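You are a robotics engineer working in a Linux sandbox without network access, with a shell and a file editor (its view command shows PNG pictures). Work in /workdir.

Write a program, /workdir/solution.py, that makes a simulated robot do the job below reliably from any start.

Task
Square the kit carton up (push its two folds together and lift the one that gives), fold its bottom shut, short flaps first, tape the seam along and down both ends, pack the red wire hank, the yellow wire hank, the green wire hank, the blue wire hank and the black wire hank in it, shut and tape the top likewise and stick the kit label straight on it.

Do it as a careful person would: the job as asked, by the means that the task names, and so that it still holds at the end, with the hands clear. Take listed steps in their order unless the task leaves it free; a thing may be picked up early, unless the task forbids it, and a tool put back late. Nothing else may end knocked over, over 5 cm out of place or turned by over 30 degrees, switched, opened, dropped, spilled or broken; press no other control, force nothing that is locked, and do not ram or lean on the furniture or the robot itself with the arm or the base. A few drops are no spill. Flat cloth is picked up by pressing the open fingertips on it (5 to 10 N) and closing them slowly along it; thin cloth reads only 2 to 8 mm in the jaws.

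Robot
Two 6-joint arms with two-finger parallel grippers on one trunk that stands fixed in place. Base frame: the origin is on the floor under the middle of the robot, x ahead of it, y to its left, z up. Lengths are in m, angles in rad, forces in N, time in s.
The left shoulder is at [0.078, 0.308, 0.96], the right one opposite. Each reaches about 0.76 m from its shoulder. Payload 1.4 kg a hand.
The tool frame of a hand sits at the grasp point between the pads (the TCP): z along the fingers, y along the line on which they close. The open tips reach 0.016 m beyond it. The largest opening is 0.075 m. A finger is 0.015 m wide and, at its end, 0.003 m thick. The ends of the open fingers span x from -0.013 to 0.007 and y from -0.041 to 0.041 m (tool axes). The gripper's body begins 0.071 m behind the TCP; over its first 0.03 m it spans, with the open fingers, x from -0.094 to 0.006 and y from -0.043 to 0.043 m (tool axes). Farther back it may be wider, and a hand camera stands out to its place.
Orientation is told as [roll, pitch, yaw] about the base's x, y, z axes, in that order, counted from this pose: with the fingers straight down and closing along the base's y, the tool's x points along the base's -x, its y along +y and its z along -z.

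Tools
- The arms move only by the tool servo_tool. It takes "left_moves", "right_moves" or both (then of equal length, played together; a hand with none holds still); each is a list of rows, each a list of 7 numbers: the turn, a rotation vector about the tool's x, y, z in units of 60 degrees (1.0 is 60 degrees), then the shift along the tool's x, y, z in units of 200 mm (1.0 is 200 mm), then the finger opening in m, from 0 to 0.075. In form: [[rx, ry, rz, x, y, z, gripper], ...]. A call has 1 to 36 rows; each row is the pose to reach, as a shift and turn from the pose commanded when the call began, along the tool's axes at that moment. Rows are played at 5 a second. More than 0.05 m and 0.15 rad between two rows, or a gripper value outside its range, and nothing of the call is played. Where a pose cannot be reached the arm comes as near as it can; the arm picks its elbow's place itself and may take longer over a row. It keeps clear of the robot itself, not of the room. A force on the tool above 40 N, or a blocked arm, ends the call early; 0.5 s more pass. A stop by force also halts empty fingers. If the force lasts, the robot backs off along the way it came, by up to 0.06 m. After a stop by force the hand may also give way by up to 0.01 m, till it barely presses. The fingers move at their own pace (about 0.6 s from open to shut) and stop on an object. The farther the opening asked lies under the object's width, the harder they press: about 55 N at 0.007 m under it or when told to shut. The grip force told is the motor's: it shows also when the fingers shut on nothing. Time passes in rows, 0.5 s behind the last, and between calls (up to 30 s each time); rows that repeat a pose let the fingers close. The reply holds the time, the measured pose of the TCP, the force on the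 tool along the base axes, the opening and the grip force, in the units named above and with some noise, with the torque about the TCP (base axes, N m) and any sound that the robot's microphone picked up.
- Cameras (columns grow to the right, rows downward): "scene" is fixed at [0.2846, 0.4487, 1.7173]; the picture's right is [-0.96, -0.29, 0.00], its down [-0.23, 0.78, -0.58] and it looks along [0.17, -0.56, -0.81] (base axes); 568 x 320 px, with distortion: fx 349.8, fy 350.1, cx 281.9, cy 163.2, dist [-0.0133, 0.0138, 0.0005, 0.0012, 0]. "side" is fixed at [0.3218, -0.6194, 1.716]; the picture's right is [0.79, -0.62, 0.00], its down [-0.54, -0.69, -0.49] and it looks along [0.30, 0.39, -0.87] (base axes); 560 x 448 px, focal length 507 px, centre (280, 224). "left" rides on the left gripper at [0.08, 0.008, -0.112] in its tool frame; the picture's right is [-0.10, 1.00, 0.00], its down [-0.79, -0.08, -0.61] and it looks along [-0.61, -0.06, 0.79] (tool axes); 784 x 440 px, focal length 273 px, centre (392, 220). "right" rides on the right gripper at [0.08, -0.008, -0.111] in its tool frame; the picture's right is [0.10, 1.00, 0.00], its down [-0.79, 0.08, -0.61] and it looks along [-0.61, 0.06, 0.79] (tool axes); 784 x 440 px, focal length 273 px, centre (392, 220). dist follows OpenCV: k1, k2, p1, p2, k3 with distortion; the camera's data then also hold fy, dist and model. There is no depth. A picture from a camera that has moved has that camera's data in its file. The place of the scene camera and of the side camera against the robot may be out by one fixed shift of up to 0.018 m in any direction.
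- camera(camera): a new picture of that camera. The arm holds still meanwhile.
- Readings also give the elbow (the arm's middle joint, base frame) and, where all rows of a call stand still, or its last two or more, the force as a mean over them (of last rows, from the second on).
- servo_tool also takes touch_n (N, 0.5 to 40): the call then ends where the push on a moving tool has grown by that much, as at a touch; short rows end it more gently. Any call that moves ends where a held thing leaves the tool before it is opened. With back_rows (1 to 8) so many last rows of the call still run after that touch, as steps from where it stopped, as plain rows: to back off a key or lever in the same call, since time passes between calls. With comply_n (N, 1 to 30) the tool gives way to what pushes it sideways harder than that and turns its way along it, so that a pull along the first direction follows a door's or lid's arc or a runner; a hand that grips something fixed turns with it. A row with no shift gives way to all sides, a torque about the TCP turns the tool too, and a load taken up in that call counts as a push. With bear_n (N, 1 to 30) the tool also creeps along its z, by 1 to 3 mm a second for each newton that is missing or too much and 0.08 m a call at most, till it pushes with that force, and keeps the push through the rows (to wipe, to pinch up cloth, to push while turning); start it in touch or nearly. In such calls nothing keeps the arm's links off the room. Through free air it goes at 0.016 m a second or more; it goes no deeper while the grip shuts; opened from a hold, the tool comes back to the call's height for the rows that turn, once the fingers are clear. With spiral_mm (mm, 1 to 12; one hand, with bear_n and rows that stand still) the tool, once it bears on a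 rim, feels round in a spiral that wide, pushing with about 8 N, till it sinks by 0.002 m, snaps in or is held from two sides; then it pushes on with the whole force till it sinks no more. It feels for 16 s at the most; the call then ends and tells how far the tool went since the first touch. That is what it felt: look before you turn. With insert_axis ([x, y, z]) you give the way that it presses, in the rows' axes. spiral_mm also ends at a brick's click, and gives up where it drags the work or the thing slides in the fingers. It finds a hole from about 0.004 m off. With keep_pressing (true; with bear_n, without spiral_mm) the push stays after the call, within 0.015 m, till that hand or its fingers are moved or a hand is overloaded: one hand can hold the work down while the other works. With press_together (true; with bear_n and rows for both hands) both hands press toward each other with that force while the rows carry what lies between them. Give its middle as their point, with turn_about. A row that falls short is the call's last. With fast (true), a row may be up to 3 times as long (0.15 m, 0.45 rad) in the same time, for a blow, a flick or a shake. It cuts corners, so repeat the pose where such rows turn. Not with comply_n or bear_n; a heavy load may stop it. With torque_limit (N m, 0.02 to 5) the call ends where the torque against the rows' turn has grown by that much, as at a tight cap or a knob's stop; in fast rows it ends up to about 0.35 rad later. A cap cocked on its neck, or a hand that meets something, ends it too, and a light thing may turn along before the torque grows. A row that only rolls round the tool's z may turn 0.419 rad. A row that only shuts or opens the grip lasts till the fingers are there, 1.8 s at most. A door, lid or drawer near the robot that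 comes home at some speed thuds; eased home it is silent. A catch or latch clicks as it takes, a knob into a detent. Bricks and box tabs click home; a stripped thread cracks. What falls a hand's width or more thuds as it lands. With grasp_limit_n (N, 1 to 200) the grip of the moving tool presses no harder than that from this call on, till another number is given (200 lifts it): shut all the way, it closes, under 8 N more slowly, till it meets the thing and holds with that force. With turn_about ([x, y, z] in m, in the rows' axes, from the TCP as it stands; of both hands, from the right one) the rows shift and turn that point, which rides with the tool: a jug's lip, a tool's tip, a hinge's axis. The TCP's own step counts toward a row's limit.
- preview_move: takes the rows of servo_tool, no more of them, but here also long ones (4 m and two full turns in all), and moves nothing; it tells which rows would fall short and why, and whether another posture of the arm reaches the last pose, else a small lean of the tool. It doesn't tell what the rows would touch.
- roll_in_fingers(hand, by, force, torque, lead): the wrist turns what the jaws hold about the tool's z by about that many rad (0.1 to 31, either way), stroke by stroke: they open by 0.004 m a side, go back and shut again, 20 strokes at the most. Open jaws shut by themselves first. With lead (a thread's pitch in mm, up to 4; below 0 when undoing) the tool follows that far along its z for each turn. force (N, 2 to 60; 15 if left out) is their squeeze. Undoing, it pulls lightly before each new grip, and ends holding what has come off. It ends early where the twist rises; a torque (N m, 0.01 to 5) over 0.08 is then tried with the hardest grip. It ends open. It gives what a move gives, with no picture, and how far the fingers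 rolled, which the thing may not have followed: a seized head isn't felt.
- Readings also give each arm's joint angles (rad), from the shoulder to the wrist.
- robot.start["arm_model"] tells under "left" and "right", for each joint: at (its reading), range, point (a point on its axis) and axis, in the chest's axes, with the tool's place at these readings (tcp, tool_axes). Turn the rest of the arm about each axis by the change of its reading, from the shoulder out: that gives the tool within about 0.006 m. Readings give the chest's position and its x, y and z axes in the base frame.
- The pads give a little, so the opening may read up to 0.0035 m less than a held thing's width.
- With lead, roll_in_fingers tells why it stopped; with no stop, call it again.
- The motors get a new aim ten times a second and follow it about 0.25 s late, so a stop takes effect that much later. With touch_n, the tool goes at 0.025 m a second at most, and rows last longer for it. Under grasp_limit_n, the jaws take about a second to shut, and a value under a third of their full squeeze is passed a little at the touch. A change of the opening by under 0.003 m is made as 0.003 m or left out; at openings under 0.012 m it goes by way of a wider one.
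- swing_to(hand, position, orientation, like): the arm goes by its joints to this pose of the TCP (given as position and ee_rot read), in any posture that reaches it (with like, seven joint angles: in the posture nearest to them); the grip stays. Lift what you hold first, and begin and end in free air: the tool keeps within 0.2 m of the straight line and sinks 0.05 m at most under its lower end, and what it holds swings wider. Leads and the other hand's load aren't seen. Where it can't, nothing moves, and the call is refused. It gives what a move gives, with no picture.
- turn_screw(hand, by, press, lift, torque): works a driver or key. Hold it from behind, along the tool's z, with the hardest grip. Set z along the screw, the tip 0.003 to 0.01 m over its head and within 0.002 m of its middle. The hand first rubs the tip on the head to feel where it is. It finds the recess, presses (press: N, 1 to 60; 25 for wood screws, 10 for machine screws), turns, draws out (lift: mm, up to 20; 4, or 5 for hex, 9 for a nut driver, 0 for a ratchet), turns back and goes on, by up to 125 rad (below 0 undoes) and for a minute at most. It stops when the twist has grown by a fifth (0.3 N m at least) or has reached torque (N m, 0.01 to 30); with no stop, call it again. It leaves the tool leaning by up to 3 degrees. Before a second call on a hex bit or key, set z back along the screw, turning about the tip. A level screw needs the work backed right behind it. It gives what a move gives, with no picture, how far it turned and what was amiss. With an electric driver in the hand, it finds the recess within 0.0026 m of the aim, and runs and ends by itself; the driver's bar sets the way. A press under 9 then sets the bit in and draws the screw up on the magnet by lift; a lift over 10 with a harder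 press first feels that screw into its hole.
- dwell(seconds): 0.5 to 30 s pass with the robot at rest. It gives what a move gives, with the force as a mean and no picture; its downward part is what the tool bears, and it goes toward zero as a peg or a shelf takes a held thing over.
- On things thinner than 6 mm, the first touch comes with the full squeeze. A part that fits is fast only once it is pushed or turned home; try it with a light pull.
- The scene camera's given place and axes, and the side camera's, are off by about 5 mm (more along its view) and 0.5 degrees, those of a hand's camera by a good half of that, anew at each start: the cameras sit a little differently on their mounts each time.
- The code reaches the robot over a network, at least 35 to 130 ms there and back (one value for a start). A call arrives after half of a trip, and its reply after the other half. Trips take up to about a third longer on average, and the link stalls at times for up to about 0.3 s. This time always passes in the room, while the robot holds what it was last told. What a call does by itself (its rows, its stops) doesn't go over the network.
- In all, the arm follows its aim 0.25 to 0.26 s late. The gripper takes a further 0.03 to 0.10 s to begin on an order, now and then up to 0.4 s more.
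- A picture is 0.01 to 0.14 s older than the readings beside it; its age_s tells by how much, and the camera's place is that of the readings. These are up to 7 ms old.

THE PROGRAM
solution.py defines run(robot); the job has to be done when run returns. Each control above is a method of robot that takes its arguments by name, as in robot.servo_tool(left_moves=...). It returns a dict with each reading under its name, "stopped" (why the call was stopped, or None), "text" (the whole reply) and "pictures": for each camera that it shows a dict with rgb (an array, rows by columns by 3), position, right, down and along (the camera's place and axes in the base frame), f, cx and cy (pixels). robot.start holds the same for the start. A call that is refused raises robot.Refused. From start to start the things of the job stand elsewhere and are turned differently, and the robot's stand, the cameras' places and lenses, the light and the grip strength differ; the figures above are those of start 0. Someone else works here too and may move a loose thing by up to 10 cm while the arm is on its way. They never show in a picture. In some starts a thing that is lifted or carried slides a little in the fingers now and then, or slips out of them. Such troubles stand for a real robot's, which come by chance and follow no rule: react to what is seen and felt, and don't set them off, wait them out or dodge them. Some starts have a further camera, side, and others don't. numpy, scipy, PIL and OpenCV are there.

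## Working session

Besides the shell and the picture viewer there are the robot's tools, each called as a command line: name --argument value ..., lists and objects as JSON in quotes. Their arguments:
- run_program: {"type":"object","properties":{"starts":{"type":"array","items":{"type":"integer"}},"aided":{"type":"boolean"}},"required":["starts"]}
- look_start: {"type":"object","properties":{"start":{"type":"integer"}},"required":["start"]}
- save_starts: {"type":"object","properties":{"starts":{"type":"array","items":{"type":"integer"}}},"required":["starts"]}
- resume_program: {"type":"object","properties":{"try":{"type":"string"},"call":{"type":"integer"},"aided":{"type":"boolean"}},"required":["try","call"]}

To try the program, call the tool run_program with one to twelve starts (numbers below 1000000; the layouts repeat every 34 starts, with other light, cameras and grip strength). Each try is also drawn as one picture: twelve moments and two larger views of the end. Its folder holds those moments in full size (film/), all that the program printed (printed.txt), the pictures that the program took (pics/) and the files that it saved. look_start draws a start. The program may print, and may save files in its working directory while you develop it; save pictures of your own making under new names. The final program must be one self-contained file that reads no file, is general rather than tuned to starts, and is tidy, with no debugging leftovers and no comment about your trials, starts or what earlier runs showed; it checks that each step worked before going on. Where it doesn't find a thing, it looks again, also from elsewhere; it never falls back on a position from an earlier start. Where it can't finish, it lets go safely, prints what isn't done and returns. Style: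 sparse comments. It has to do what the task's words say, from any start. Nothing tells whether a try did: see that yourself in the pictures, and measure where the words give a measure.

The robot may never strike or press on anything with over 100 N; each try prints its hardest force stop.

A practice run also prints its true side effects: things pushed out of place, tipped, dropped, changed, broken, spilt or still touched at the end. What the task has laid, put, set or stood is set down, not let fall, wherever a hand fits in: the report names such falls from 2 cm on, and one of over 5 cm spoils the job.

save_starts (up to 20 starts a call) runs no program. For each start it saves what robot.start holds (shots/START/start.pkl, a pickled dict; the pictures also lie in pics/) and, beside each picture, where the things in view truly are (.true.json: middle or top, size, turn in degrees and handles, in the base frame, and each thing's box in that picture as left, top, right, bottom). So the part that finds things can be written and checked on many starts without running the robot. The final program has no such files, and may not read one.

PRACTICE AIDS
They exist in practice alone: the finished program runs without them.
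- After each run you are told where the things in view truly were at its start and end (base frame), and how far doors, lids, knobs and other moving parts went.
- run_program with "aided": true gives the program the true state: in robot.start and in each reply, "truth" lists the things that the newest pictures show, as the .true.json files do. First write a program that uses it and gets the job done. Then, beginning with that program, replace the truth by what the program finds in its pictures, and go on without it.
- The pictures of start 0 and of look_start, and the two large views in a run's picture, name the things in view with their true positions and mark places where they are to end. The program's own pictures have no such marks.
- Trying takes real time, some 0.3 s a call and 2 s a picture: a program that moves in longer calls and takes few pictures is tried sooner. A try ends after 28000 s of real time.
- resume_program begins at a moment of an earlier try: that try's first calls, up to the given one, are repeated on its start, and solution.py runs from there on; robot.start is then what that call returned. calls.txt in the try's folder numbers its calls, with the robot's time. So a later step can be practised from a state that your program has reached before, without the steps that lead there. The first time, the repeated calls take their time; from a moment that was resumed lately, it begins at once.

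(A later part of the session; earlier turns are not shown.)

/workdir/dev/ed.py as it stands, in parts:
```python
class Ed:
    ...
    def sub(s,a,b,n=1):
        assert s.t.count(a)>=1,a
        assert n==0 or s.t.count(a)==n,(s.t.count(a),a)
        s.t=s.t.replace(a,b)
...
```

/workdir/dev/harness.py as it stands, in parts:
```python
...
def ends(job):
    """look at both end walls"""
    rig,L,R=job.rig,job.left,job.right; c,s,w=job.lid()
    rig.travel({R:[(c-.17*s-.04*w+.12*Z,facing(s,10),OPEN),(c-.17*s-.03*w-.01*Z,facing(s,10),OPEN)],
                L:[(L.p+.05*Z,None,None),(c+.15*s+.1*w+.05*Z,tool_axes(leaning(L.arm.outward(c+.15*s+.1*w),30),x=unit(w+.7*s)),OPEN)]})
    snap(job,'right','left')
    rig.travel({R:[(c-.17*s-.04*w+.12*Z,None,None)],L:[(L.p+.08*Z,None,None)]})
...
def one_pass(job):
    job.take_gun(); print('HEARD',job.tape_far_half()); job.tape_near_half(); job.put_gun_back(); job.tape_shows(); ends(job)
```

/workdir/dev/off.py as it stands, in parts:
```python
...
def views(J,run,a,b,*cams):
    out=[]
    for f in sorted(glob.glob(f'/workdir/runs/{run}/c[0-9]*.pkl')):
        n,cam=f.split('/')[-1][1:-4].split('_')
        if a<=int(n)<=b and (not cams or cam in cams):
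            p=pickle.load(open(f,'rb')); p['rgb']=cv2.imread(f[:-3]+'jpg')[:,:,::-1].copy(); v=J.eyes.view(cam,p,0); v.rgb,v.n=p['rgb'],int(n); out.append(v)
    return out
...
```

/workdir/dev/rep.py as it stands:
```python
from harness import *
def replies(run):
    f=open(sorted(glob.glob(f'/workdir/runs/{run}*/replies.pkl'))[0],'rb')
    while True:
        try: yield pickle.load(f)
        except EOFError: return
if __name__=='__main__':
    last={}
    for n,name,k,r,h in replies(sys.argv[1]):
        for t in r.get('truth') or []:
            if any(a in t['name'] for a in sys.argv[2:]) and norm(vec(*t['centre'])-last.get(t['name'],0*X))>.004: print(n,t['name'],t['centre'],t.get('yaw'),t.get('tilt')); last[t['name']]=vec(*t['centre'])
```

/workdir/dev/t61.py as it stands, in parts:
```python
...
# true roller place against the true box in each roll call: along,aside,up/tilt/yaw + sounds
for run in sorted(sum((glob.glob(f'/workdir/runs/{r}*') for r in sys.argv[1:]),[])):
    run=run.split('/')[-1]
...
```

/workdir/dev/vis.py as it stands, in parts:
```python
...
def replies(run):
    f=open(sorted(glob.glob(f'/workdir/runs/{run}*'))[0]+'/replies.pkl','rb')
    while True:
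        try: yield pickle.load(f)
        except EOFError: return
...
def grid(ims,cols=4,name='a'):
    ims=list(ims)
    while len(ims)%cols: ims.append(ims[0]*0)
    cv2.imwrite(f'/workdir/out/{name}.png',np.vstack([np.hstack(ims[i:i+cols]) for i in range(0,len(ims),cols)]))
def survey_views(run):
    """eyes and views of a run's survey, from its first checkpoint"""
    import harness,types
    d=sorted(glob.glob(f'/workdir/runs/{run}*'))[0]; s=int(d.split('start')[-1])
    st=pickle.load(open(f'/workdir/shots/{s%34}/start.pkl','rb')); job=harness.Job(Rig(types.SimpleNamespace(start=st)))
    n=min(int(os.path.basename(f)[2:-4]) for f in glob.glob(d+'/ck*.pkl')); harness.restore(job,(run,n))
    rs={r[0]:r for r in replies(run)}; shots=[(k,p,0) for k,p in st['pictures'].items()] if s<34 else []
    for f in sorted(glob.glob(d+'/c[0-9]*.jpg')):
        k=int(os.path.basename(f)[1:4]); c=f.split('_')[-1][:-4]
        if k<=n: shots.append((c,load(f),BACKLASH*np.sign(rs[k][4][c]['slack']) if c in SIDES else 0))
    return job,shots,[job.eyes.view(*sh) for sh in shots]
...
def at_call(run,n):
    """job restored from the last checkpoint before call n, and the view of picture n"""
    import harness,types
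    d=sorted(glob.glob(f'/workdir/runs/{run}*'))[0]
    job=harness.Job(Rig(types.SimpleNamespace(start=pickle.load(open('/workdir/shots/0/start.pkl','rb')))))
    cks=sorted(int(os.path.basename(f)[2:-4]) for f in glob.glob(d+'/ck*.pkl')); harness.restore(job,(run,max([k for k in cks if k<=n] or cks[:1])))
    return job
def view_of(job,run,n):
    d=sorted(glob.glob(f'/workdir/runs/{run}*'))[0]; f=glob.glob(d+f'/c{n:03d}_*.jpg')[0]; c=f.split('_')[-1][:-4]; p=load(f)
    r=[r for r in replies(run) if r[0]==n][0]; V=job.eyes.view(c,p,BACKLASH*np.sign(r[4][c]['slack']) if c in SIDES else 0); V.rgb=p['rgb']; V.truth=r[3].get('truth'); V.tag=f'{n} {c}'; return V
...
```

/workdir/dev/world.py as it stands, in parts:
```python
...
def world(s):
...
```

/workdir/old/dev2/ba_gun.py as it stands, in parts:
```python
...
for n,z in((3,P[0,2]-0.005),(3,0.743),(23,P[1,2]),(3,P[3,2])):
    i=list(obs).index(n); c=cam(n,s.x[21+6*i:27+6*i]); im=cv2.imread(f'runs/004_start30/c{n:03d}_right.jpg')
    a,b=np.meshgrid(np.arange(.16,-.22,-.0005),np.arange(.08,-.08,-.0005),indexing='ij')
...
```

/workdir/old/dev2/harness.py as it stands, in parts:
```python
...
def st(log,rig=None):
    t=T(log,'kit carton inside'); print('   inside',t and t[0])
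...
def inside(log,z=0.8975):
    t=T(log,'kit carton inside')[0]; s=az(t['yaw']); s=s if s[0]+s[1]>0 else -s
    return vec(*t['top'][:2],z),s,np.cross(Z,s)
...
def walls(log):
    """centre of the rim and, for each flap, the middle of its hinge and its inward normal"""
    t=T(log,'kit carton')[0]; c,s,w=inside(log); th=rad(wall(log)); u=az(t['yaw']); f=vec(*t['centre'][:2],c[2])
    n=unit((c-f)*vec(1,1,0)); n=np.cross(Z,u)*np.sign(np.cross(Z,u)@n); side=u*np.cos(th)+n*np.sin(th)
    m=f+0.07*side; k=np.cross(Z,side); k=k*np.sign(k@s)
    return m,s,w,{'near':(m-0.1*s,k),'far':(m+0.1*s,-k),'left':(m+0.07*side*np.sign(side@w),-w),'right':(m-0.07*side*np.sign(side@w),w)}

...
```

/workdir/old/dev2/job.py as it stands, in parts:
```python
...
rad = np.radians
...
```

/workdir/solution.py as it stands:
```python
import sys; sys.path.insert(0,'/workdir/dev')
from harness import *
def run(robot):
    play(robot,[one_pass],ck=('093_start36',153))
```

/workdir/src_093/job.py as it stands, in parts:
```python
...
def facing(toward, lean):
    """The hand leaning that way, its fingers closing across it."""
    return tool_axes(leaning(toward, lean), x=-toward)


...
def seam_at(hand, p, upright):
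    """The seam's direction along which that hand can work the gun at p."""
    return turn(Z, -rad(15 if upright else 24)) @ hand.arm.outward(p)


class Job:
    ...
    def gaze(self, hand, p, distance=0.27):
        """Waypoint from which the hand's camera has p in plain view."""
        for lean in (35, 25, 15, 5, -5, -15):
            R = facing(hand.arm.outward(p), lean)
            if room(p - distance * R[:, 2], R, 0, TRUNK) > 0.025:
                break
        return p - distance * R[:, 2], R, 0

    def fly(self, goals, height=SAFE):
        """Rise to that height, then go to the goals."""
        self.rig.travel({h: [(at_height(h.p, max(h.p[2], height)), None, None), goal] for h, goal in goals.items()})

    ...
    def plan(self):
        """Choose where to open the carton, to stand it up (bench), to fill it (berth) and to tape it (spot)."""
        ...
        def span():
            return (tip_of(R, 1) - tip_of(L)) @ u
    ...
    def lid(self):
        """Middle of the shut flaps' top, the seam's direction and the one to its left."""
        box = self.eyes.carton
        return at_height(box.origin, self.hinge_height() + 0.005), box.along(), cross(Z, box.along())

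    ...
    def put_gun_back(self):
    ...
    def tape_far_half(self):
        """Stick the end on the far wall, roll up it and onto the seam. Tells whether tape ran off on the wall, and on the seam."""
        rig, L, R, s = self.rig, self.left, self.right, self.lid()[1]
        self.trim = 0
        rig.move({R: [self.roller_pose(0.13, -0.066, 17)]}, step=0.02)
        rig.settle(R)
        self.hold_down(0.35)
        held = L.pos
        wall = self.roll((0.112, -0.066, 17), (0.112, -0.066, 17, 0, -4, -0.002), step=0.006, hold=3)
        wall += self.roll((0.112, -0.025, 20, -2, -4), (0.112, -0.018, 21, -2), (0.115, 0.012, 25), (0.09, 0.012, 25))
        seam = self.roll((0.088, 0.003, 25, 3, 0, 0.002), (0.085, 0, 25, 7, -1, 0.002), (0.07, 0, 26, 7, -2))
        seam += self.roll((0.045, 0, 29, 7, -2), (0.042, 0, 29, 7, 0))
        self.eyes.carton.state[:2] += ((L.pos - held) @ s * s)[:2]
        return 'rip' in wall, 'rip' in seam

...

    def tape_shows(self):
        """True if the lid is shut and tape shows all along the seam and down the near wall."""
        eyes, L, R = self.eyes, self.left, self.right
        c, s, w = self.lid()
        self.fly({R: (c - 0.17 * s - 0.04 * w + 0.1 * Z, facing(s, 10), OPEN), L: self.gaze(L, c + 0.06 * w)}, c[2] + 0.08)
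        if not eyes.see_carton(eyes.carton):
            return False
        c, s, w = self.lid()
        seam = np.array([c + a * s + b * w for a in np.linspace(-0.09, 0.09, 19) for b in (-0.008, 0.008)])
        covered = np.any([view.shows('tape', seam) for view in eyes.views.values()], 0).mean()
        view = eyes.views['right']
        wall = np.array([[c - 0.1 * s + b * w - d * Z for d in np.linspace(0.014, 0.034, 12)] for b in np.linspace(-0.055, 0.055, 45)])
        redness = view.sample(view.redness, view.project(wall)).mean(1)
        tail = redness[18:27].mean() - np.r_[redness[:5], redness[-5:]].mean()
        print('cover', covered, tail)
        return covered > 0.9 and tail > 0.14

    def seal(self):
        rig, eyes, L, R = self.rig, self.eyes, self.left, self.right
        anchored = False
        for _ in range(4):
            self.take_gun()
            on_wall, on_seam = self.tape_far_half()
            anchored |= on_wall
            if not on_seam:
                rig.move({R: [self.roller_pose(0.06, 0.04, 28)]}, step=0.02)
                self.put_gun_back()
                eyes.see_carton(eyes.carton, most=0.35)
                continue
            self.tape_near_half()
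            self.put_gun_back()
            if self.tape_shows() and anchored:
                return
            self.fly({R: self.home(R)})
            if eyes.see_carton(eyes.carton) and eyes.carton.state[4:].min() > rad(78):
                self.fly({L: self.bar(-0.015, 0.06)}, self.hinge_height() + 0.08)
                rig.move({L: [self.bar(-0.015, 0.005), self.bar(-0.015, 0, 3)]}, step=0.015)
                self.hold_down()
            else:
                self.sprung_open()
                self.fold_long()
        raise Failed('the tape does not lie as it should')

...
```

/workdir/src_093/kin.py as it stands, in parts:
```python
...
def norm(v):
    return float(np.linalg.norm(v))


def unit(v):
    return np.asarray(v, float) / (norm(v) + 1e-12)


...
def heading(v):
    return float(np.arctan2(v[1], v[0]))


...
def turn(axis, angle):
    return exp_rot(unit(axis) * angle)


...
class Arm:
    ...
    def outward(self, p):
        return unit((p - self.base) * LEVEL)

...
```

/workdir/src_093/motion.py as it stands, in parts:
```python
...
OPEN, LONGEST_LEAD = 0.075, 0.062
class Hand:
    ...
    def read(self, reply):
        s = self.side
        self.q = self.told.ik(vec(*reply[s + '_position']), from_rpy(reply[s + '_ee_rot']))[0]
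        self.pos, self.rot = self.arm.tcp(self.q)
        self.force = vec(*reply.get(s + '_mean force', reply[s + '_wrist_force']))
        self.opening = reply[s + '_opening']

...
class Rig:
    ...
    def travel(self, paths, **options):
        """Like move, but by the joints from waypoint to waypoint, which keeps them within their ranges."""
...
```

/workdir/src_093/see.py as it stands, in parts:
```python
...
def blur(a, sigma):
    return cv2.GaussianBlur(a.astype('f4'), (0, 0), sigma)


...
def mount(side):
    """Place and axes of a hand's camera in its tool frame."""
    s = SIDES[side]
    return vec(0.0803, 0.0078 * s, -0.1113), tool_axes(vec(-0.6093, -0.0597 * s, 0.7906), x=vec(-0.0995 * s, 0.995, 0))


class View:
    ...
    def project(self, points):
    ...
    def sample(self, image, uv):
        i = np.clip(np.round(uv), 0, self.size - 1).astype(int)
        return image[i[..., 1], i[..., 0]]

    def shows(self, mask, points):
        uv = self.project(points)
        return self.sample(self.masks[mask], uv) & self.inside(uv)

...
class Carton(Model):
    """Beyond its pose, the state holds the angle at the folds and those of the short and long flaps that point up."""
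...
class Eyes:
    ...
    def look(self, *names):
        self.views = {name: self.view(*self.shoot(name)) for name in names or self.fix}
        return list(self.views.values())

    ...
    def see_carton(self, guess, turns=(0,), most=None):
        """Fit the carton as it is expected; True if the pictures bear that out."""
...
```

resume_program --try "093_start36" --call 153 --aided true

```text
start 36: the program ran to its end; ended at 313 s after 51 calls; force stops 0; side effects: none; picture: runs/094_start36/film.png
truly, at the start (base frame, m): kit carton middle [0.487, -0.207, 0.742], turned -104.0 degrees; wire hank middle [0.39, 0.002, 0.753], turned -91.0 degrees; kit carton inside top [0.448, -0.198, 0.813], turned -104.0 degrees; wire hank middle [0.41, 0.098, 0.753], turned -86.0 degrees; wire hank middle [0.482, 0.223, 0.753], turned 19.0 degrees; wire hank middle [0.514, 0.056, 0.753], turned 88.0 degrees; wire hank middle [0.358, 0.187, 0.753], turned -45.0 degrees; kit label middle [0.622, 0.119, 0.815], turned -83.0 degrees; kit carton left bottom flap middle [0.419, -0.159, 0.748], turned to 0.0 degrees (shut 90.0, open 0.0); kit carton front bottom flap middle [0.408, -0.187, 0.742], turned to 0.0 degrees (shut 90.0, open 0.0); kit carton left wall middle [0.494, -0.178, 0.748], turned to 2.0 degrees (shut 90.0, open 0.0); kit carton back bottom flap middle [0.374, -0.323, 0.751], turned to 0.0 degrees (shut 90.0, open 0.0); kit carton right bottom flap middle [0.37, -0.353, 0.744], turned to -0.0 degrees (shut 90.0, open 0.0); kit carton back wall middle [0.453, -0.343, 0.751], turned to 178.0 degrees (shut 90.0, open 0.0); kit carton left top flap middle [0.569, -0.197, 0.748], turned to 0.0 degrees (shut 90.0, open 0.0); kit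 carton front top flap middle [0.566, -0.227, 0.742], turned to 0.0 degrees (shut 90.0, open 0.0)
truly, at the end (base frame, m): kit carton middle [0.465, -0.07, 0.856], turned 178.0 degrees; wire hank middle [0.341, 0.048, 0.753], turned -151.0 degrees; kit carton inside top [0.463, -0.142, 0.896], turned 178.0 degrees; wire hank middle [0.41, 0.098, 0.753], turned -86.0 degrees; wire hank middle [0.482, 0.223, 0.753], turned 19.0 degrees; wire hank middle [0.514, 0.056, 0.753], turned 88.0 degrees; wire hank middle [0.358, 0.187, 0.753], turned -45.0 degrees; kit label middle [0.622, 0.119, 0.815], turned -83.0 degrees; kit carton right bottom flap middle [0.397, -0.14, 0.896], turned to 94.0 degrees (shut 90.0, open 0.0); kit carton right wall middle [0.361, -0.139, 0.856], turned to 90.2 degrees (shut 90.0, open 0.0); kit carton left bottom flap middle [0.529, -0.145, 0.895], turned to 94.4 degrees (shut 90.0, open 0.0); kit carton back bottom flap middle [0.462, -0.178, 0.902], turned to 90.5 degrees (shut 90.0, open 0.0); kit carton front bottom flap middle [0.464, -0.106, 0.902], turned to 90.6 degrees (shut 90.0, open 0.0); kit carton left wall middle [0.565, -0.146, 0.856], turned to 90.2 degrees (shut 90.0, open 0.0); kit carton back wall middle [0.461, -0.214, 0.856], turned to 89.8 degrees (shut 90.0, open 0.0); kit carton right top flap middle [0.361, -0.139, 0.779], turned to 0.0 degrees (shut 90.0, open 0.0)
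truly, parts that move: kit carton left bottom flap turns from 90 (shut) to 0 (open) degrees: 0 at the start, 0 to 159.1 on the way, 94.4 at the end; kit carton front bottom flap turns from 90 (shut) to 0 (open) degrees: 0 at the start, 0 to 90.6 on the way, 90.6 at the end; kit carton left wall turns from 90 (shut) to 0 (open) degrees: 2 at the start, 2 to 99.1 on the way, 90.2 at the end; kit carton back bottom flap turns from 90 (shut) to 0 (open) degrees: 0 at the start, -20.9 to 90.7 on the way, 90.5 at the end; kit carton right bottom flap turns from 90 (shut) to 0 (open) degrees: -0 at the start, -0 to 155 on the way, 94 at the end; kit carton back wall turns from 90 (shut) to 0 (open) degrees: 178 at the start, 45 to 178 on the way, 89.8 at the end; kit carton left top flap turns from 90 (shut) to 0 (open) degrees: 0 at the start, 0 to 0 on the way, 0 at the end; kit carton front top flap turns from 90 (shut) to 0 (open) degrees: 0 at the start, -0.5 to 1.1 on the way, 0.2 at the end
```

```bash
cd /workdir/dev; python t61.py 094; grep "HEARD\|cover" ../runs/094*/log.txt; cat > t64.py <<'E'
from vis import *
# far wall (left camera) and near wall (right camera) from the last two pictures of each run
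ims=[]
for run in sys.argv[1:]:
    d=sorted(glob.glob(f'/workdir/runs/{run}*'))[0]; fs=sorted(glob.glob(d+'/c[0-9]*.jpg'))[-2:]
    for f in fs:
        im=cv2.imread(f); im=cv2.resize((np.clip(im/np.percentile(im,90),0,1.1)**.7*230).astype('u1'),None,fx=.75,fy=.75); cv2.putText(im,run+f[-10:-4],(4,14),0,.5,(255,255,0),1); ims.append(im)
grid(ims,2)
E
python t64.py 094
```

```text
94.36  114,1,-59/18 89,-4,17/25 57,-6,-0/24r 33,1,-1/28r -2,2,-1/31r -43,7,-2/37rr -84,6,-2/45r -142,3,-10/47r -120,5,-39/48r -120,3,-58/48 -121,2,-81/48 -122,-1,-73/37s
HEARD (False, True)
cover 1.0 0.32678145
```

View /workdir/out/a.png

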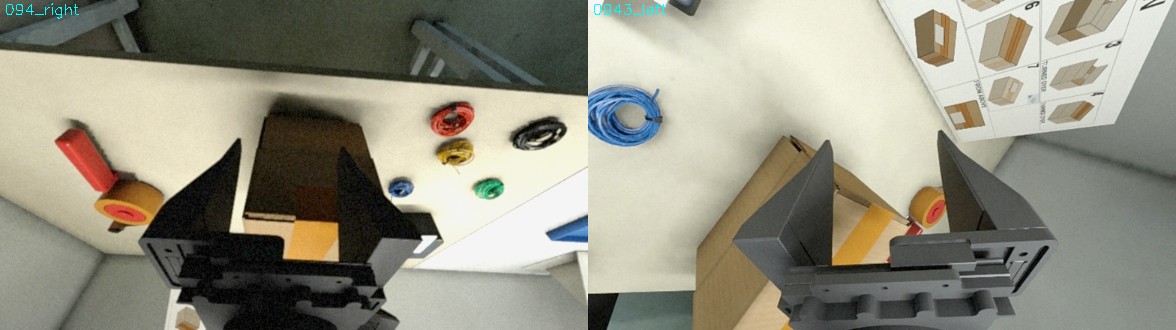

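```bash
cd /workdir/dev; python t61.py 091 093 2>&1 | python -c "
import sys,re
for l in sys.stdin:
    w=l.split(); print(w[0],''.join(re.sub(r'[-\d,/?]','',x) or '.' for x in [y+'|' for y in w[1:]]), sum(x.count('r') for x in w[1:]))
" | column -c 200; cat > t65.py <<'E'
from dry import *
from see import mount
J=world(2); E=J.eyes
import io,contextlib
with contextlib.redirect_stdout(io.StringIO()): J.plan()
print(E.board,J.spot)
for rest in('inverted','upright'):
  E.carton=Carton(rest,J.spot,heading(seam_at(J.right,J.spot,rest=='upright')),short=90,long=90,sealed=rest=='upright'); c,s,w=J.lid(); t=c+.1*s-.03*Z
  for h in J.hands:
    pl,ax=mount(h.side); best=[]
    for lean,roll,a,b,u,tw in product((10,20,30,40,50),(-115,-100,-85,85,100,115),(.16,.19,.22),(-.12,-.06,0,.06,.12),(0.03,.06,.09),(-20,0,20)):
        p=c+a*s+b*w+u*Z; o=h.arm.outward(p); R=turn(o,rad(tw))@facing(o,lean)@turn(Z,rad(roll))
        m=h.arm.ik(p,R)[1]
        if m<.03: continue
        at=p+R@pl; d=(t-at)@(R@ax); uv=273*d[:2]/d[2]
        if d[2]>0 and abs(uv[0])<330 and -170<uv[1]<-10: best.append((round(-unit(t-at)@s/norm(t-at),2),lean,roll,a,b,u,tw,uv.round(),round(m,2)))
    print(rest,h.side,*sorted(best,key=lambda x:-x[0])[:4],sep='\n  ')
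E
python t65.py
```

```text
[(array([ 0.93, -0.18]), 0.84, array([ 0.998, -0.07 ]), array([0.15, 0.25]), 0.0)] [ 0.47 -0.14  0.74]
inverted
  left
  (np.float64(-0.8), 50, -115, 0.16, 0.06, 0.09, 0, array([ 215., -130.]), np.float64(0.07))
  (np.float64(-0.86), 50, -100, 0.16, 0.06, 0.06, -20, array([ 176., -121.]), np.float64(0.09))
  (np.float64(-1.06), 50, -115, 0.16, 0.06, 0.06, 0, array([ 204., -138.]), np.float64(0.1))
  (np.float64(-1.16), 50, -100, 0.16, 0.06, 0.03, -20, array([ 163., -137.]), np.float64(0.13))
inverted
  right
  (np.float64(2.67), 30, -100, 0.16, 0.06, 0.03, 20, array([225., -52.]), np.float64(0.15))
  (np.float64(2.39), 30, -85, 0.16, 0.06, 0.03, 20, array([ 233., -110.]), np.float64(0.06))
  (np.float64(2.3), 40, -100, 0.16, 0.06, 0.03, 20, array([247., -34.]), np.float64(0.47))
  (np.float64(2.3), 40, -100, 0.19, 0.06, 0.06, 20, array([314., -22.]), np.float64(0.18))
upright
  left
  (np.float64(1.18), 40, 85, 0.16, 0.06, 0.06, -20, array([-93., -18.]), np.float64(0.03))
  (np.float64(1.15), 40, 100, 0.16, 0.06, 0.09, -20, array([-89., -18.]), np.float64(0.05))
  (np.float64(1.03), 30, 115, 0.16, 0.12, 0.09, -20, array([ -9., -10.]), np.float64(0.09))
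  (np.float64(0.88), 50, 85, 0.16, 0.06, 0.09, -20, array([-136.,  -29.]), np.float64(0.26))
upright
  right
  (np.float64(2.99), 30, -100, 0.19, 0.06, 0.03, 20, array([287., -29.]), np.float64(0.09))
  (np.float64(2.86), 20, -115, 0.16, 0.06, 0.03, 20, array([194., -36.]), np.float64(0.07))
  (np.float64(2.48), 30, -115, 0.16, 0.06, 0.03, 20, array([213., -19.]), np.float64(0.22))
  (np.float64(2.31), 30, -100, 0.16, 0.06, 0.03, 20, array([230., -71.]), np.float64(0.32))bash: column: command not found
Exception ignored on flushing sys.stdout:
BrokenPipeError: [Errno 32] Broken pipe
```

```bash
cd /workdir/dev; python - <<'E'
from ed import Ed
with Ed('job.py') as e:
    e.span('''    def tape_shows(self):''','''    def seal(self):''','''    def tail_shows(self, view, end):
        """True if that end wall is redder under the seam than beside it."""
        c, s, w = self.lid()
        wall = np.array([[c + 0.1 * end * s + b * w - d * Z for d in np.linspace(0.014, 0.034, 12)] for b in np.linspace(-0.055, 0.055, 45)])
        redness = view.sample(view.redness, view.project(wall)).mean(1)
        print('tail', redness[18:27].mean() - np.r_[redness[:5], redness[-5:]].mean())
        return redness[18:27].mean() - np.r_[redness[:5], redness[-5:]].mean() > 0.14

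    def tape_shows(self):
        """True if the lid is shut and tape shows all along the seam and down both end walls."""
        rig, eyes, L, R = self.rig, self.eyes, self.left, self.right
        c, s, w = self.lid()
        self.fly({R: (c - 0.17 * s - 0.04 * w + 0.1 * Z, facing(s, 10), OPEN), L: self.gaze(L, c + 0.06 * w)}, c[2] + 0.08)
        if not eyes.see_carton(eyes.carton):
            return False
        c, s, w = self.lid()
        seam = np.array([c + a * s + b * w for a in np.linspace(-0.09, 0.09, 19) for b in (-0.008, 0.008)])
        covered = np.any([view.shows('tape', seam) for view in eyes.views.values()], 0).mean()
        print('cover', covered)
        if covered < 0.9 or not self.tail_shows(eyes.views['right'], -1):
            return False
        beyond, out = c + 0.16 * s + 0.06 * w + 0.035 * Z, R.arm.outward(c + 0.16 * s + 0.06 * w)
        sidelong = turn(out, rad(20)) @ facing(out, 30) @ turn(Z, -rad(100))
        rig.travel({R: [(beyond - 0.1 * s + 0.06 * Z, sidelong, 0), (beyond, sidelong, 0)]}, hold=2)
        view = eyes.look('right')[0]
        rig.travel({R: [(beyond - 0.1 * s + 0.06 * Z, sidelong, 0)]})
        return self.tail_shows(view, 1)

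''')
s=open('harness.py').read()
s=s.replace("job.put_gun_back(); job.tape_shows(); ends(job)","job.put_gun_back(); print('SHOWS',job.tape_shows())")
open('harness.py','w').write(s)
E
cat ed.py; sed -n '/def tape_shows/,/def tip_over/p' ../src/job.py | tail -32; python t61.py 091 093 2>&1 | python -c "
import sys,re
for l in sys.stdin:
    w=l.split(); print(w[0],''.join(re.sub(r'[-\d,/?]','',x) or '.' for x in [y+'|' for y in w[1:]]), sum(x.count('r') for x in w[1:]),end='   ')
"; cd ..; dev/mk.sh 093_start36 153 "one_pass"
```

```text
class Ed:
    def __init__(s,p): s.p='/workdir/src/'+p; s.t=open(s.p).read()
    def __enter__(s): return s
    def __exit__(s,e,*a):
        if e is None: open(s.p,'w').write(s.t)
    def sub(s,a,b,n=1):
        assert s.t.count(a)>=1,a
        assert n==0 or s.t.count(a)==n,(s.t.count(a),a)
        s.t=s.t.replace(a,b)
    def span(s,a,b,new):
        i=s.t.index(a); j=s.t.index(b,i+1) if b else len(s.t); s.t=s.t[:i]+new+s.t[j:]
        rig.travel({R: [(beyond - 0.1 * s + 0.06 * Z, sidelong, 0), (beyond, sidelong, 0)]}, hold=2)
        view = eyes.look('right')[0]
        rig.travel({R: [(beyond - 0.1 * s + 0.06 * Z, sidelong, 0)]})
        return self.tail_shows(view, 1)

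    def seal(self):
        rig, eyes, L, R = self.rig, self.eyes, self.left, self.right
        anchored = False
        for _ in range(4):
            self.take_gun()
            on_wall, on_seam = self.tape_far_half()
            anchored |= on_wall
            if not on_seam:
                rig.move({R: [self.roller_pose(0.06, 0.04, 28)]}, step=0.02)
                self.put_gun_back()
                eyes.see_carton(eyes.carton, most=0.35)
                continue
            self.tape_near_half()
            self.put_gun_back()
            if self.tape_shows() and anchored:
                return
            self.fly({R: self.home(R)})
            if eyes.see_carton(eyes.carton) and eyes.carton.state[4:].min() > rad(78):
                self.fly({L: self.bar(-0.015, 0.06)}, self.hinge_height() + 0.08)
                rig.move({L: [self.bar(-0.015, 0.005), self.bar(-0.015, 0, 3)]}, step=0.015)
                self.hold_down()
            else:
                self.sprung_open()
                self.fold_long()
        raise Failed('the tape does not lie as it should')

    def tip_over(self):
91.0 |||||||||| 0   91.17 |r|r|r|rr|rr|r|r||s| 9   91.17 |r|r|r|rr|rr|||rsr|s| 9   91.18 |r|r|r|rr|r|r|r|r|s| 9   91.18 |r|r|r|rr|rr|||rsr|s| 9   91.24 |r|r|r|rr|rr|r|r|r|s| 10   91.24 |rsr|r|r|rr|r|r|r|rsr|rs| 12   91.35 |r|r|r|rr|rr|r|r|r|s| 10   91.35 |rsr|r|r|rr|rr|r|r|rsr|r| 13   91.35 |r|r|r|rr|r|r|r|rsr|s| 10   91.43 |r|||srr|rr|r||r|s| 7   91.43 |r||sr|rr|r|r|r|r|s| 8   91.43 |r|rr|r|rr|rr|r|r||s| 10   91.43 |rsr|||s|||||| 2   91.44 |r|r|r|rr|rr|r|r|r|s| 10   91.49 |r|r|r|rr|rr||r|r|s| 9   91.49 r|sr|r|r|rr|rr|||rsr|s| 10   91.55 |r|r||rr|rr|r|sr||s| 8   91.55 |r|r|r|rr|rr|r|r|r|| 10   91.55 |r|r||rr|rr|r|r||| 8   91.56 |r|r|r|rr|rr|r|r||| 9   91.56 ||r|r|rr|rr|r|r|r||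 9   91.56 ||r|r|rr|rr|r|r||| 8   91.59 |r|r|r|rr|r|r|r|r|s| 9   91.59 r|sr|r|r|rr|r|r|r|rsr|s| 11   91.66 |r|rr|r|rr|r|r|r||| 9   91.66 |r|r|r|rr|r|r|r|r|s| 9   91.66 |r|r|r|rr|r|r|||srs| 8   91.66 |r|r|r|rr|rr|r||sr|s| 9   93.17 |r|sr|r|r|r|rr||r|||s| 8   93.17 |r|sr|r|r|r|r|r|r|||s| 8   93.36 ||r|r|r|rr|r|r|r|||s| 8   93.36 ||rr|r|r|r|rr|r|r|||s| 9   93.36 ||r|r|r|r|rr|r|r||r|s| 9   93.36 ||r|r|r|rr|r|r|r|||s| 8   93.38 ||r|r|r|rr|r|r|r|||s| 8   93.38 ||rr|r|r|rr|r|r|r|||s| 9   93.38 ||r|r|r|rr|r|r|r|||s| 8   93.38 ||r|r|r|r|r|r|r|r||s| 8   93.39 ||r|r|r|r|rr|r|r|||s| 8   93.39 |r|srr|r|r|r|rr|r|r|||s| 10   93.39 |r|r|r|r|rr|r|r|r||r|srs| 11   93.43 |r|sr|r|r|rr|r|r|r|||s| 9   93.43 |r|r|r|rr|r|r|r|r|||srs| 10   93.55 ||r|r|r|rr|r|r|r|||s| 8   93.55 ||rr|r|r|r|rr|r||r||s| 9   93.55 ||r|r|r|r|rr|r|r|||s| 8   93.55 ||r|r|r|r|rr|r|r|||s| 8   93.56 ||r|r|r|rr|r|r||r||s| 8   93.56 |r|srr|r|r|rr|r|r|r|||s| 10   93.56 |r|sr|rr|r|rr|r|r|r||r|srs| 12   93.59 ||r|r|r|rr|r|r|r|||s| 8   93.59 ||r|r|r|rr|r|r|r|||s| 8   
```

resume_program --try "093_start36" --call 153 --aided true

```text
start 36: the program ran to its end; ended at 314 s after 50 calls; force stops 0; side effects: none; picture: runs/095_start36/film.png
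truly, at the start (base frame, m): kit carton middle [0.487, -0.207, 0.742], turned -104.0 degrees; wire hank middle [0.39, 0.002, 0.753], turned -91.0 degrees; kit carton inside top [0.448, -0.198, 0.813], turned -104.0 degrees; wire hank middle [0.41, 0.098, 0.753], turned -86.0 degrees; wire hank middle [0.482, 0.223, 0.753], turned 19.0 degrees; wire hank middle [0.514, 0.056, 0.753], turned 88.0 degrees; wire hank middle [0.358, 0.187, 0.753], turned -45.0 degrees; kit label middle [0.622, 0.119, 0.815], turned -83.0 degrees; kit carton left bottom flap middle [0.419, -0.159, 0.748], turned to 0.0 degrees (shut 90.0, open 0.0); kit carton front bottom flap middle [0.408, -0.187, 0.742], turned to 0.0 degrees (shut 90.0, open 0.0); kit carton left wall middle [0.494, -0.178, 0.748], turned to 2.0 degrees (shut 90.0, open 0.0); kit carton back bottom flap middle [0.374, -0.323, 0.751], turned to 0.0 degrees (shut 90.0, open 0.0); kit carton right bottom flap middle [0.37, -0.353, 0.744], turned to -0.0 degrees (shut 90.0, open 0.0); kit carton back wall middle [0.453, -0.343, 0.751], turned to 178.0 degrees (shut 90.0, open 0.0); kit carton left top flap middle [0.569, -0.197, 0.748], turned to 0.0 degrees (shut 90.0, open 0.0); kit carton front top flap middle [0.566, -0.227, 0.742], turned to 0.0 degrees (shut 90.0, open 0.0)
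truly, at the end (base frame, m): kit carton middle [0.463, -0.07, 0.856], turned 178.0 degrees; wire hank middle [0.341, 0.048, 0.753], turned -151.0 degrees; kit carton inside top [0.46, -0.142, 0.896], turned 178.0 degrees; wire hank middle [0.41, 0.098, 0.753], turned -86.0 degrees; wire hank middle [0.482, 0.223, 0.753], turned 19.0 degrees; wire hank middle [0.514, 0.056, 0.753], turned 88.0 degrees; wire hank middle [0.358, 0.187, 0.753], turned -45.0 degrees; kit label middle [0.622, 0.119, 0.815], turned -83.0 degrees; kit carton front bottom flap middle [0.462, -0.106, 0.902], turned to 90.4 degrees (shut 90.0, open 0.0); kit carton left bottom flap middle [0.528, -0.145, 0.896], turned to 94.4 degrees (shut 90.0, open 0.0); kit carton back bottom flap middle [0.462, -0.179, 0.902], turned to 90.5 degrees (shut 90.0, open 0.0); kit carton left wall middle [0.564, -0.146, 0.856], turned to 91.2 degrees (shut 90.0, open 0.0); kit carton right bottom flap middle [0.396, -0.139, 0.897], turned to 92.5 degrees (shut 90.0, open 0.0); kit carton back wall middle [0.461, -0.214, 0.856], turned to 88.8 degrees (shut 90.0, open 0.0); kit carton right wall middle [0.36, -0.139, 0.856], turned to 91.2 degrees (shut 90.0, open 0.0); kit carton front top flap middle [0.463, -0.071, 0.775], turned to 0.2 degrees (shut 90.0, open 0.0)
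truly, parts that move: kit carton left bottom flap turns from 90 (shut) to 0 (open) degrees: 0 at the start, 0 to 94.7 on the way, 94.4 at the end; kit carton front bottom flap turns from 90 (shut) to 0 (open) degrees: 0 at the start, 0 to 90.4 on the way, 90.4 at the end; kit carton left wall turns from 90 (shut) to 0 (open) degrees: 2 at the start, 2 to 91.2 on the way, 91.2 at the end; kit carton back bottom flap turns from 90 (shut) to 0 (open) degrees: 0 at the start, 0 to 90.7 on the way, 90.5 at the end; kit carton right bottom flap turns from 90 (shut) to 0 (open) degrees: -0 at the start, -0 to 95.3 on the way, 92.5 at the end; kit carton back wall turns from 90 (shut) to 0 (open) degrees: 178 at the start, 88.8 to 178 on the way, 88.8 at the end; kit carton left top flap turns from 90 (shut) to 0 (open) degrees: 0 at the start, 0 to 0 on the way, 0 at the end; kit carton front top flap turns from 90 (shut) to 0 (open) degrees: 0 at the start, -0.5 to 0.4 on the way, 0.2 at the end
```

```bash
cd /workdir/dev; python t61.py 095; grep "HEARD\|cover\|tail\|SHOWS" ../runs/095*/log.txt; f=$(ls ../runs/095*/c*right.jpg | tail -1); python -c "
import cv2,numpy as np
im=cv2.imread('$f'); cv2.imwrite('/workdir/out/a.png',(np.clip(im/np.percentile(im,90),0,1.1)**.7*230).astype('u1'))"
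```

```text
95.36  113,-0,-62/18 92,-1,16/25 61,-8,-0/25r 36,-0,-1/28r 1,4,-1/31r -38,7,-1/38rr -80,9,-1/46r -141,6,-10/47r -118,4,-40/48r -119,4,-59/48 -118,3,-81/48 -120,5,-73/37s
HEARD (False, True)
cover 1.0
tail 0.34889552
tail 0.009512216
SHOWS False
```

View /workdir/out/a.png

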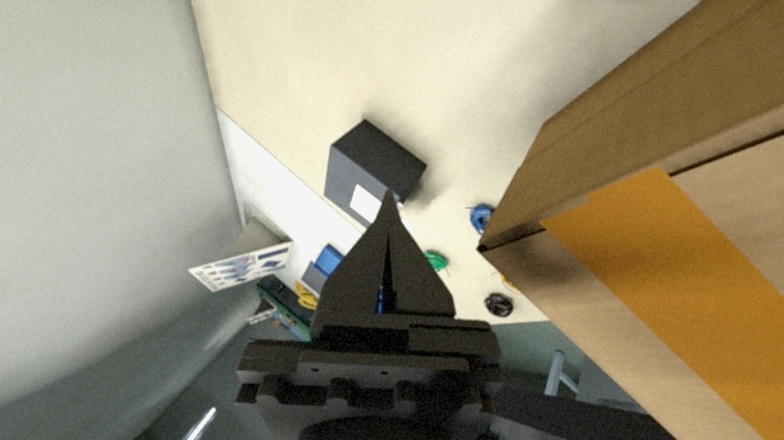

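```bash
cd /workdir/dev; python - <<'E'
from ed import Ed
with Ed('job.py') as e:
    e.sub("(0.112, -0.066, 17, 0, -4, -0.002), step=0.006, hold=3)","(0.112, -0.066, 17, 0, -6.5, -0.002), step=0.006, hold=3)")
    e.sub("wall += self.roll((0.112, -0.025, 20, -2, -4), (0.112, -0.018, 21, -2), (0.115, 0.012, 25), (0.09, 0.012, 25))",
          "wall += self.roll((0.112, -0.025, 20, -2, -6.5))\n        wall += self.roll((0.112, -0.018, 21, -2), (0.115, 0.012, 25), (0.09, 0.012, 25))")
E
cat > t66.py <<'E'
from vis import *
# far wall pictures of each run's checks
ims=[]
for d in sorted(sum((glob.glob(f'/workdir/runs/{r}*') for r in sys.argv[1:]),[])):
    L=open(d+'/log.txt').read().split('\n')
    for i,l in enumerate(L):
        if l.startswith('tail') and 'tape_shows' in L[i-1] and 'cam right' in L[i-2]:
            n=int(L[i-2].split()[0][1:]); im=cv2.imread(d+f'/c{n:03d}_right.jpg')[:330,430:]; im=cv2.resize((np.clip(im/np.percentile(im,90),0,1.1)**.7*230).astype('u1'),None,fx=.65,fy=.65)
            cv2.putText(im,d.split('/')[-1][1:].replace('_start','.')+f' {float(l.split()[1]):.2f}',(4,14),0,.5,(255,0,0),1); ims.append(im)
grid(ims,min(6,len(ims)))
E
cd ..; dev/mk.sh 093_start36 153 "one_pass"
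```

```text
(no output)
```

resume_program --try "093_start36" --call 153 --aided true

```text
start 36: the program ran to its end; ended at 314 s after 50 calls; force stops 0; side effects: none; picture: runs/096_start36/film.png
truly, at the start (base frame, m): kit carton middle [0.487, -0.207, 0.742], turned -104.0 degrees; wire hank middle [0.39, 0.002, 0.753], turned -91.0 degrees; kit carton inside top [0.448, -0.198, 0.813], turned -104.0 degrees; wire hank middle [0.41, 0.098, 0.753], turned -86.0 degrees; wire hank middle [0.482, 0.223, 0.753], turned 19.0 degrees; wire hank middle [0.514, 0.056, 0.753], turned 88.0 degrees; wire hank middle [0.358, 0.187, 0.753], turned -45.0 degrees; kit label middle [0.622, 0.119, 0.815], turned -83.0 degrees; kit carton left bottom flap middle [0.419, -0.159, 0.748], turned to 0.0 degrees (shut 90.0, open 0.0); kit carton front bottom flap middle [0.408, -0.187, 0.742], turned to 0.0 degrees (shut 90.0, open 0.0); kit carton left wall middle [0.494, -0.178, 0.748], turned to 2.0 degrees (shut 90.0, open 0.0); kit carton back bottom flap middle [0.374, -0.323, 0.751], turned to 0.0 degrees (shut 90.0, open 0.0); kit carton right bottom flap middle [0.37, -0.353, 0.744], turned to -0.0 degrees (shut 90.0, open 0.0); kit carton back wall middle [0.453, -0.343, 0.751], turned to 178.0 degrees (shut 90.0, open 0.0); kit carton left top flap middle [0.569, -0.197, 0.748], turned to 0.0 degrees (shut 90.0, open 0.0); kit carton front top flap middle [0.566, -0.227, 0.742], turned to 0.0 degrees (shut 90.0, open 0.0)
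truly, at the end (base frame, m): kit carton middle [0.459, -0.07, 0.856], turned 178.0 degrees; wire hank middle [0.341, 0.048, 0.753], turned -151.0 degrees; kit carton inside top [0.457, -0.142, 0.896], turned 178.0 degrees; wire hank middle [0.41, 0.098, 0.753], turned -86.0 degrees; wire hank middle [0.482, 0.223, 0.753], turned 19.0 degrees; wire hank middle [0.514, 0.056, 0.753], turned 88.0 degrees; wire hank middle [0.358, 0.187, 0.753], turned -45.0 degrees; kit label middle [0.622, 0.119, 0.815], turned -83.0 degrees; kit carton front bottom flap middle [0.458, -0.106, 0.902], turned to 90.2 degrees (shut 90.0, open 0.0); kit carton left bottom flap middle [0.525, -0.146, 0.895], turned to 94.5 degrees (shut 90.0, open 0.0); kit carton back bottom flap middle [0.46, -0.178, 0.902], turned to 90.4 degrees (shut 90.0, open 0.0); kit carton left wall middle [0.561, -0.146, 0.856], turned to 91.6 degrees (shut 90.0, open 0.0); kit carton right bottom flap middle [0.393, -0.139, 0.897], turned to 91.9 degrees (shut 90.0, open 0.0); kit carton back wall middle [0.459, -0.214, 0.856], turned to 88.4 degrees (shut 90.0, open 0.0); kit carton right wall middle [0.357, -0.139, 0.856], turned to 91.6 degrees (shut 90.0, open 0.0); kit carton front top flap middle [0.459, -0.071, 0.775], turned to 0.4 degrees (shut 90.0, open 0.0)
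truly, parts that move: kit carton left bottom flap turns from 90 (shut) to 0 (open) degrees: 0 at the start, 0 to 94.7 on the way, 94.5 at the end; kit carton front bottom flap turns from 90 (shut) to 0 (open) degrees: 0 at the start, 0 to 90.2 on the way, 90.2 at the end; kit carton left wall turns from 90 (shut) to 0 (open) degrees: 2 at the start, 2 to 91.6 on the way, 91.6 at the end; kit carton back bottom flap turns from 90 (shut) to 0 (open) degrees: 0 at the start, 0 to 90.7 on the way, 90.4 at the end; kit carton right bottom flap turns from 90 (shut) to 0 (open) degrees: -0 at the start, -0 to 95.3 on the way, 91.9 at the end; kit carton back wall turns from 90 (shut) to 0 (open) degrees: 178 at the start, 88.4 to 178 on the way, 88.4 at the end; kit carton left top flap turns from 90 (shut) to 0 (open) degrees: 0 at the start, 0 to 0 on the way, 0 at the end; kit carton front top flap turns from 90 (shut) to 0 (open) degrees: 0 at the start, -0.2 to 0.4 on the way, 0.4 at the end
```

```bash
cd /workdir/dev; python t61.py 096; grep "HEARD\|cover\|tail\|SHOWS" ../runs/096*/log.txt;  n=$(grep -n "roll:" ../runs/096*/log.txt | head -1 | cut -d: -f1); sed -n "$((n-2)),$((n+9))p" ../runs/096*/log.txt | cut -c1-200; python t66.py 096
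```

```text
96.36  114,3,-59/18 101,13,1/20rr 96,-4,20/26 62,-10,-0/24r 39,-5,-1/28r 4,-2,-1/31r -32,-0,-1/38r -76,3,-1/46rr -134,4,-7/48r -118,5,-42/47r -118,5,-61/47 -117,3,-84/48 -121,4,-73/37s
HEARD (True, True)
cover 1.0
tail 0.33153048
tail 0.099541426
SHOWS False
#169 t246.4 tape_far_half:671  R[0.567 -0.148 1.05 ] F[-13. 2. -8.] o0.0217 e[0 0 -3][0 0 0]
#170 t247.4 hold_down:554  L[0.404 -0.14 0.909] F[-5. 5. 11.] o0.0 e[6 4 -5][-1 0 1]
#171 t250.0 roll:662  R[0.544 -0.145 1.058] F[11. 1. -5.] o0.0217 e[-6 4 5][1 1 1]  | RBF=92 RW=92 C[0.46, -0.072, 0.856] yaw178.0 tilt90
roller [ 0.102  0.006 -0.062]
#172 t252.1 roll:662  R[0.521 -0.143 1.116] F[2. 1. -8.] o0.0217 e[-17 7 24][3 1 2] {'heard': 'rip, rip'}
roller [ 0.09   0.015 -0.001]
#173 t255.1 roll:662  R[0.497 -0.152 1.131] F[14. -4. 2.] o0.0217 e[-2 4 6][1 -1 1]
roller [ 0.091 -0.002  0.019]
#174 t257.4 roll:662  R[0.47 -0.154 1.112] F[10. -1. 8.] o0.0217 e[-5 -1 -1][0 3 0] {'heard': 'rip'}  | FBF=90
roller [ 0.056 -0.011 -0.003]
#175 t259.4 roll:662  R[0.435 -0.145 1.108] F[8. -4. 6.] o0.0217 e[-3 -1 -1][0 2 0] {'heard': 'rip'}
roller [ 0.032 -0.004 -0.003]
```

View /workdir/out/a.png

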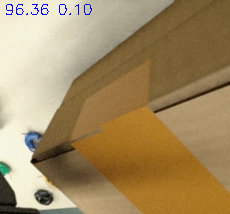

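```bash
cd /workdir/dev; cat > t67.py <<'E'
from vis import *
import harness
for d in sorted(sum((glob.glob(f'/workdir/runs/{r}*') for r in sys.argv[1:]),[])):
    L=open(d+'/log.txt').read().split('\n'); run=d.split('/')[-1]
    for i,l in enumerate(L):
        if l.startswith('tail') and 'tape_shows' in L[i-1] and 'cam right' in L[i-2]:
            n=int(L[i-2].split()[0][1:]); J=at_call(run,9999); V=view_of(J,run,n)
            k=[x for x in L[:i] if x.startswith('Carton')][-1]; st=[float(x) for x in re.findall(r'-?\d+\.\d*',k)][:3]
            J.eyes.carton=Carton('upright' if 'upright' in k else 'inverted',st,rad(st[2])); c,s,w=J.lid()
            wall=np.array([[c+.1*s+b*w-e*Z for e in np.linspace(.014,.034,12)] for b in np.linspace(-.06,.06,13)])
            lg=np.log(blur(V.rgb,.8)+4); uv=V.project(wall)
            print(run,n,V.inside(uv).mean(),(V.at-c)@np.array([s,w,Z]).T)
            for a in (V.redness,lg[...,2]-lg[...,1],lg[...,1]): print('  ',(V.sample(a,uv).mean(1)*100).round().astype(int))
            wall=np.array([[c+.1*s+b*w-e*Z for b in np.linspace(-.012,.012,5)] for e in np.arange(0,.09,.005)]); print('  down',(V.sample(V.redness,V.project(wall)).mean(1)*100).round().astype(int))
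E
sed -i '2s/.*/import harness,re/' t67.py; python t67.py 095 096
```

```text
095_start36 202 0.9102564102564102 [ 0.167 -0.061  0.103]
   [29 26 26 25 28 27 29 26 26 28 27 27 29]
   [-76 -66 -66 -64 -70 -75 -77 -68 -68 -70 -69 -69 -71]
   [390 402 401 405 407 406 401 398 397 391 387 386 384]
  down [47 46 39 31 28 26 27 28 28 29 28 29 29 28 28 27 27 27]
096_start36 202 0.9230769230769231 [ 0.166 -0.061  0.104]
   [29 25 26 24 37 37 37 35 33 33 28 28 29]
   [-77 -64 -64 -63 -88 -87 -86 -74 -73 -72 -71 -72 -72]
   [391 402 402 407 415 417 417 417 420 408 388 385 385]
  down [47 45 36 40 36 35 34 35 34 34 35 34 34 34 33 32 31 28]
```

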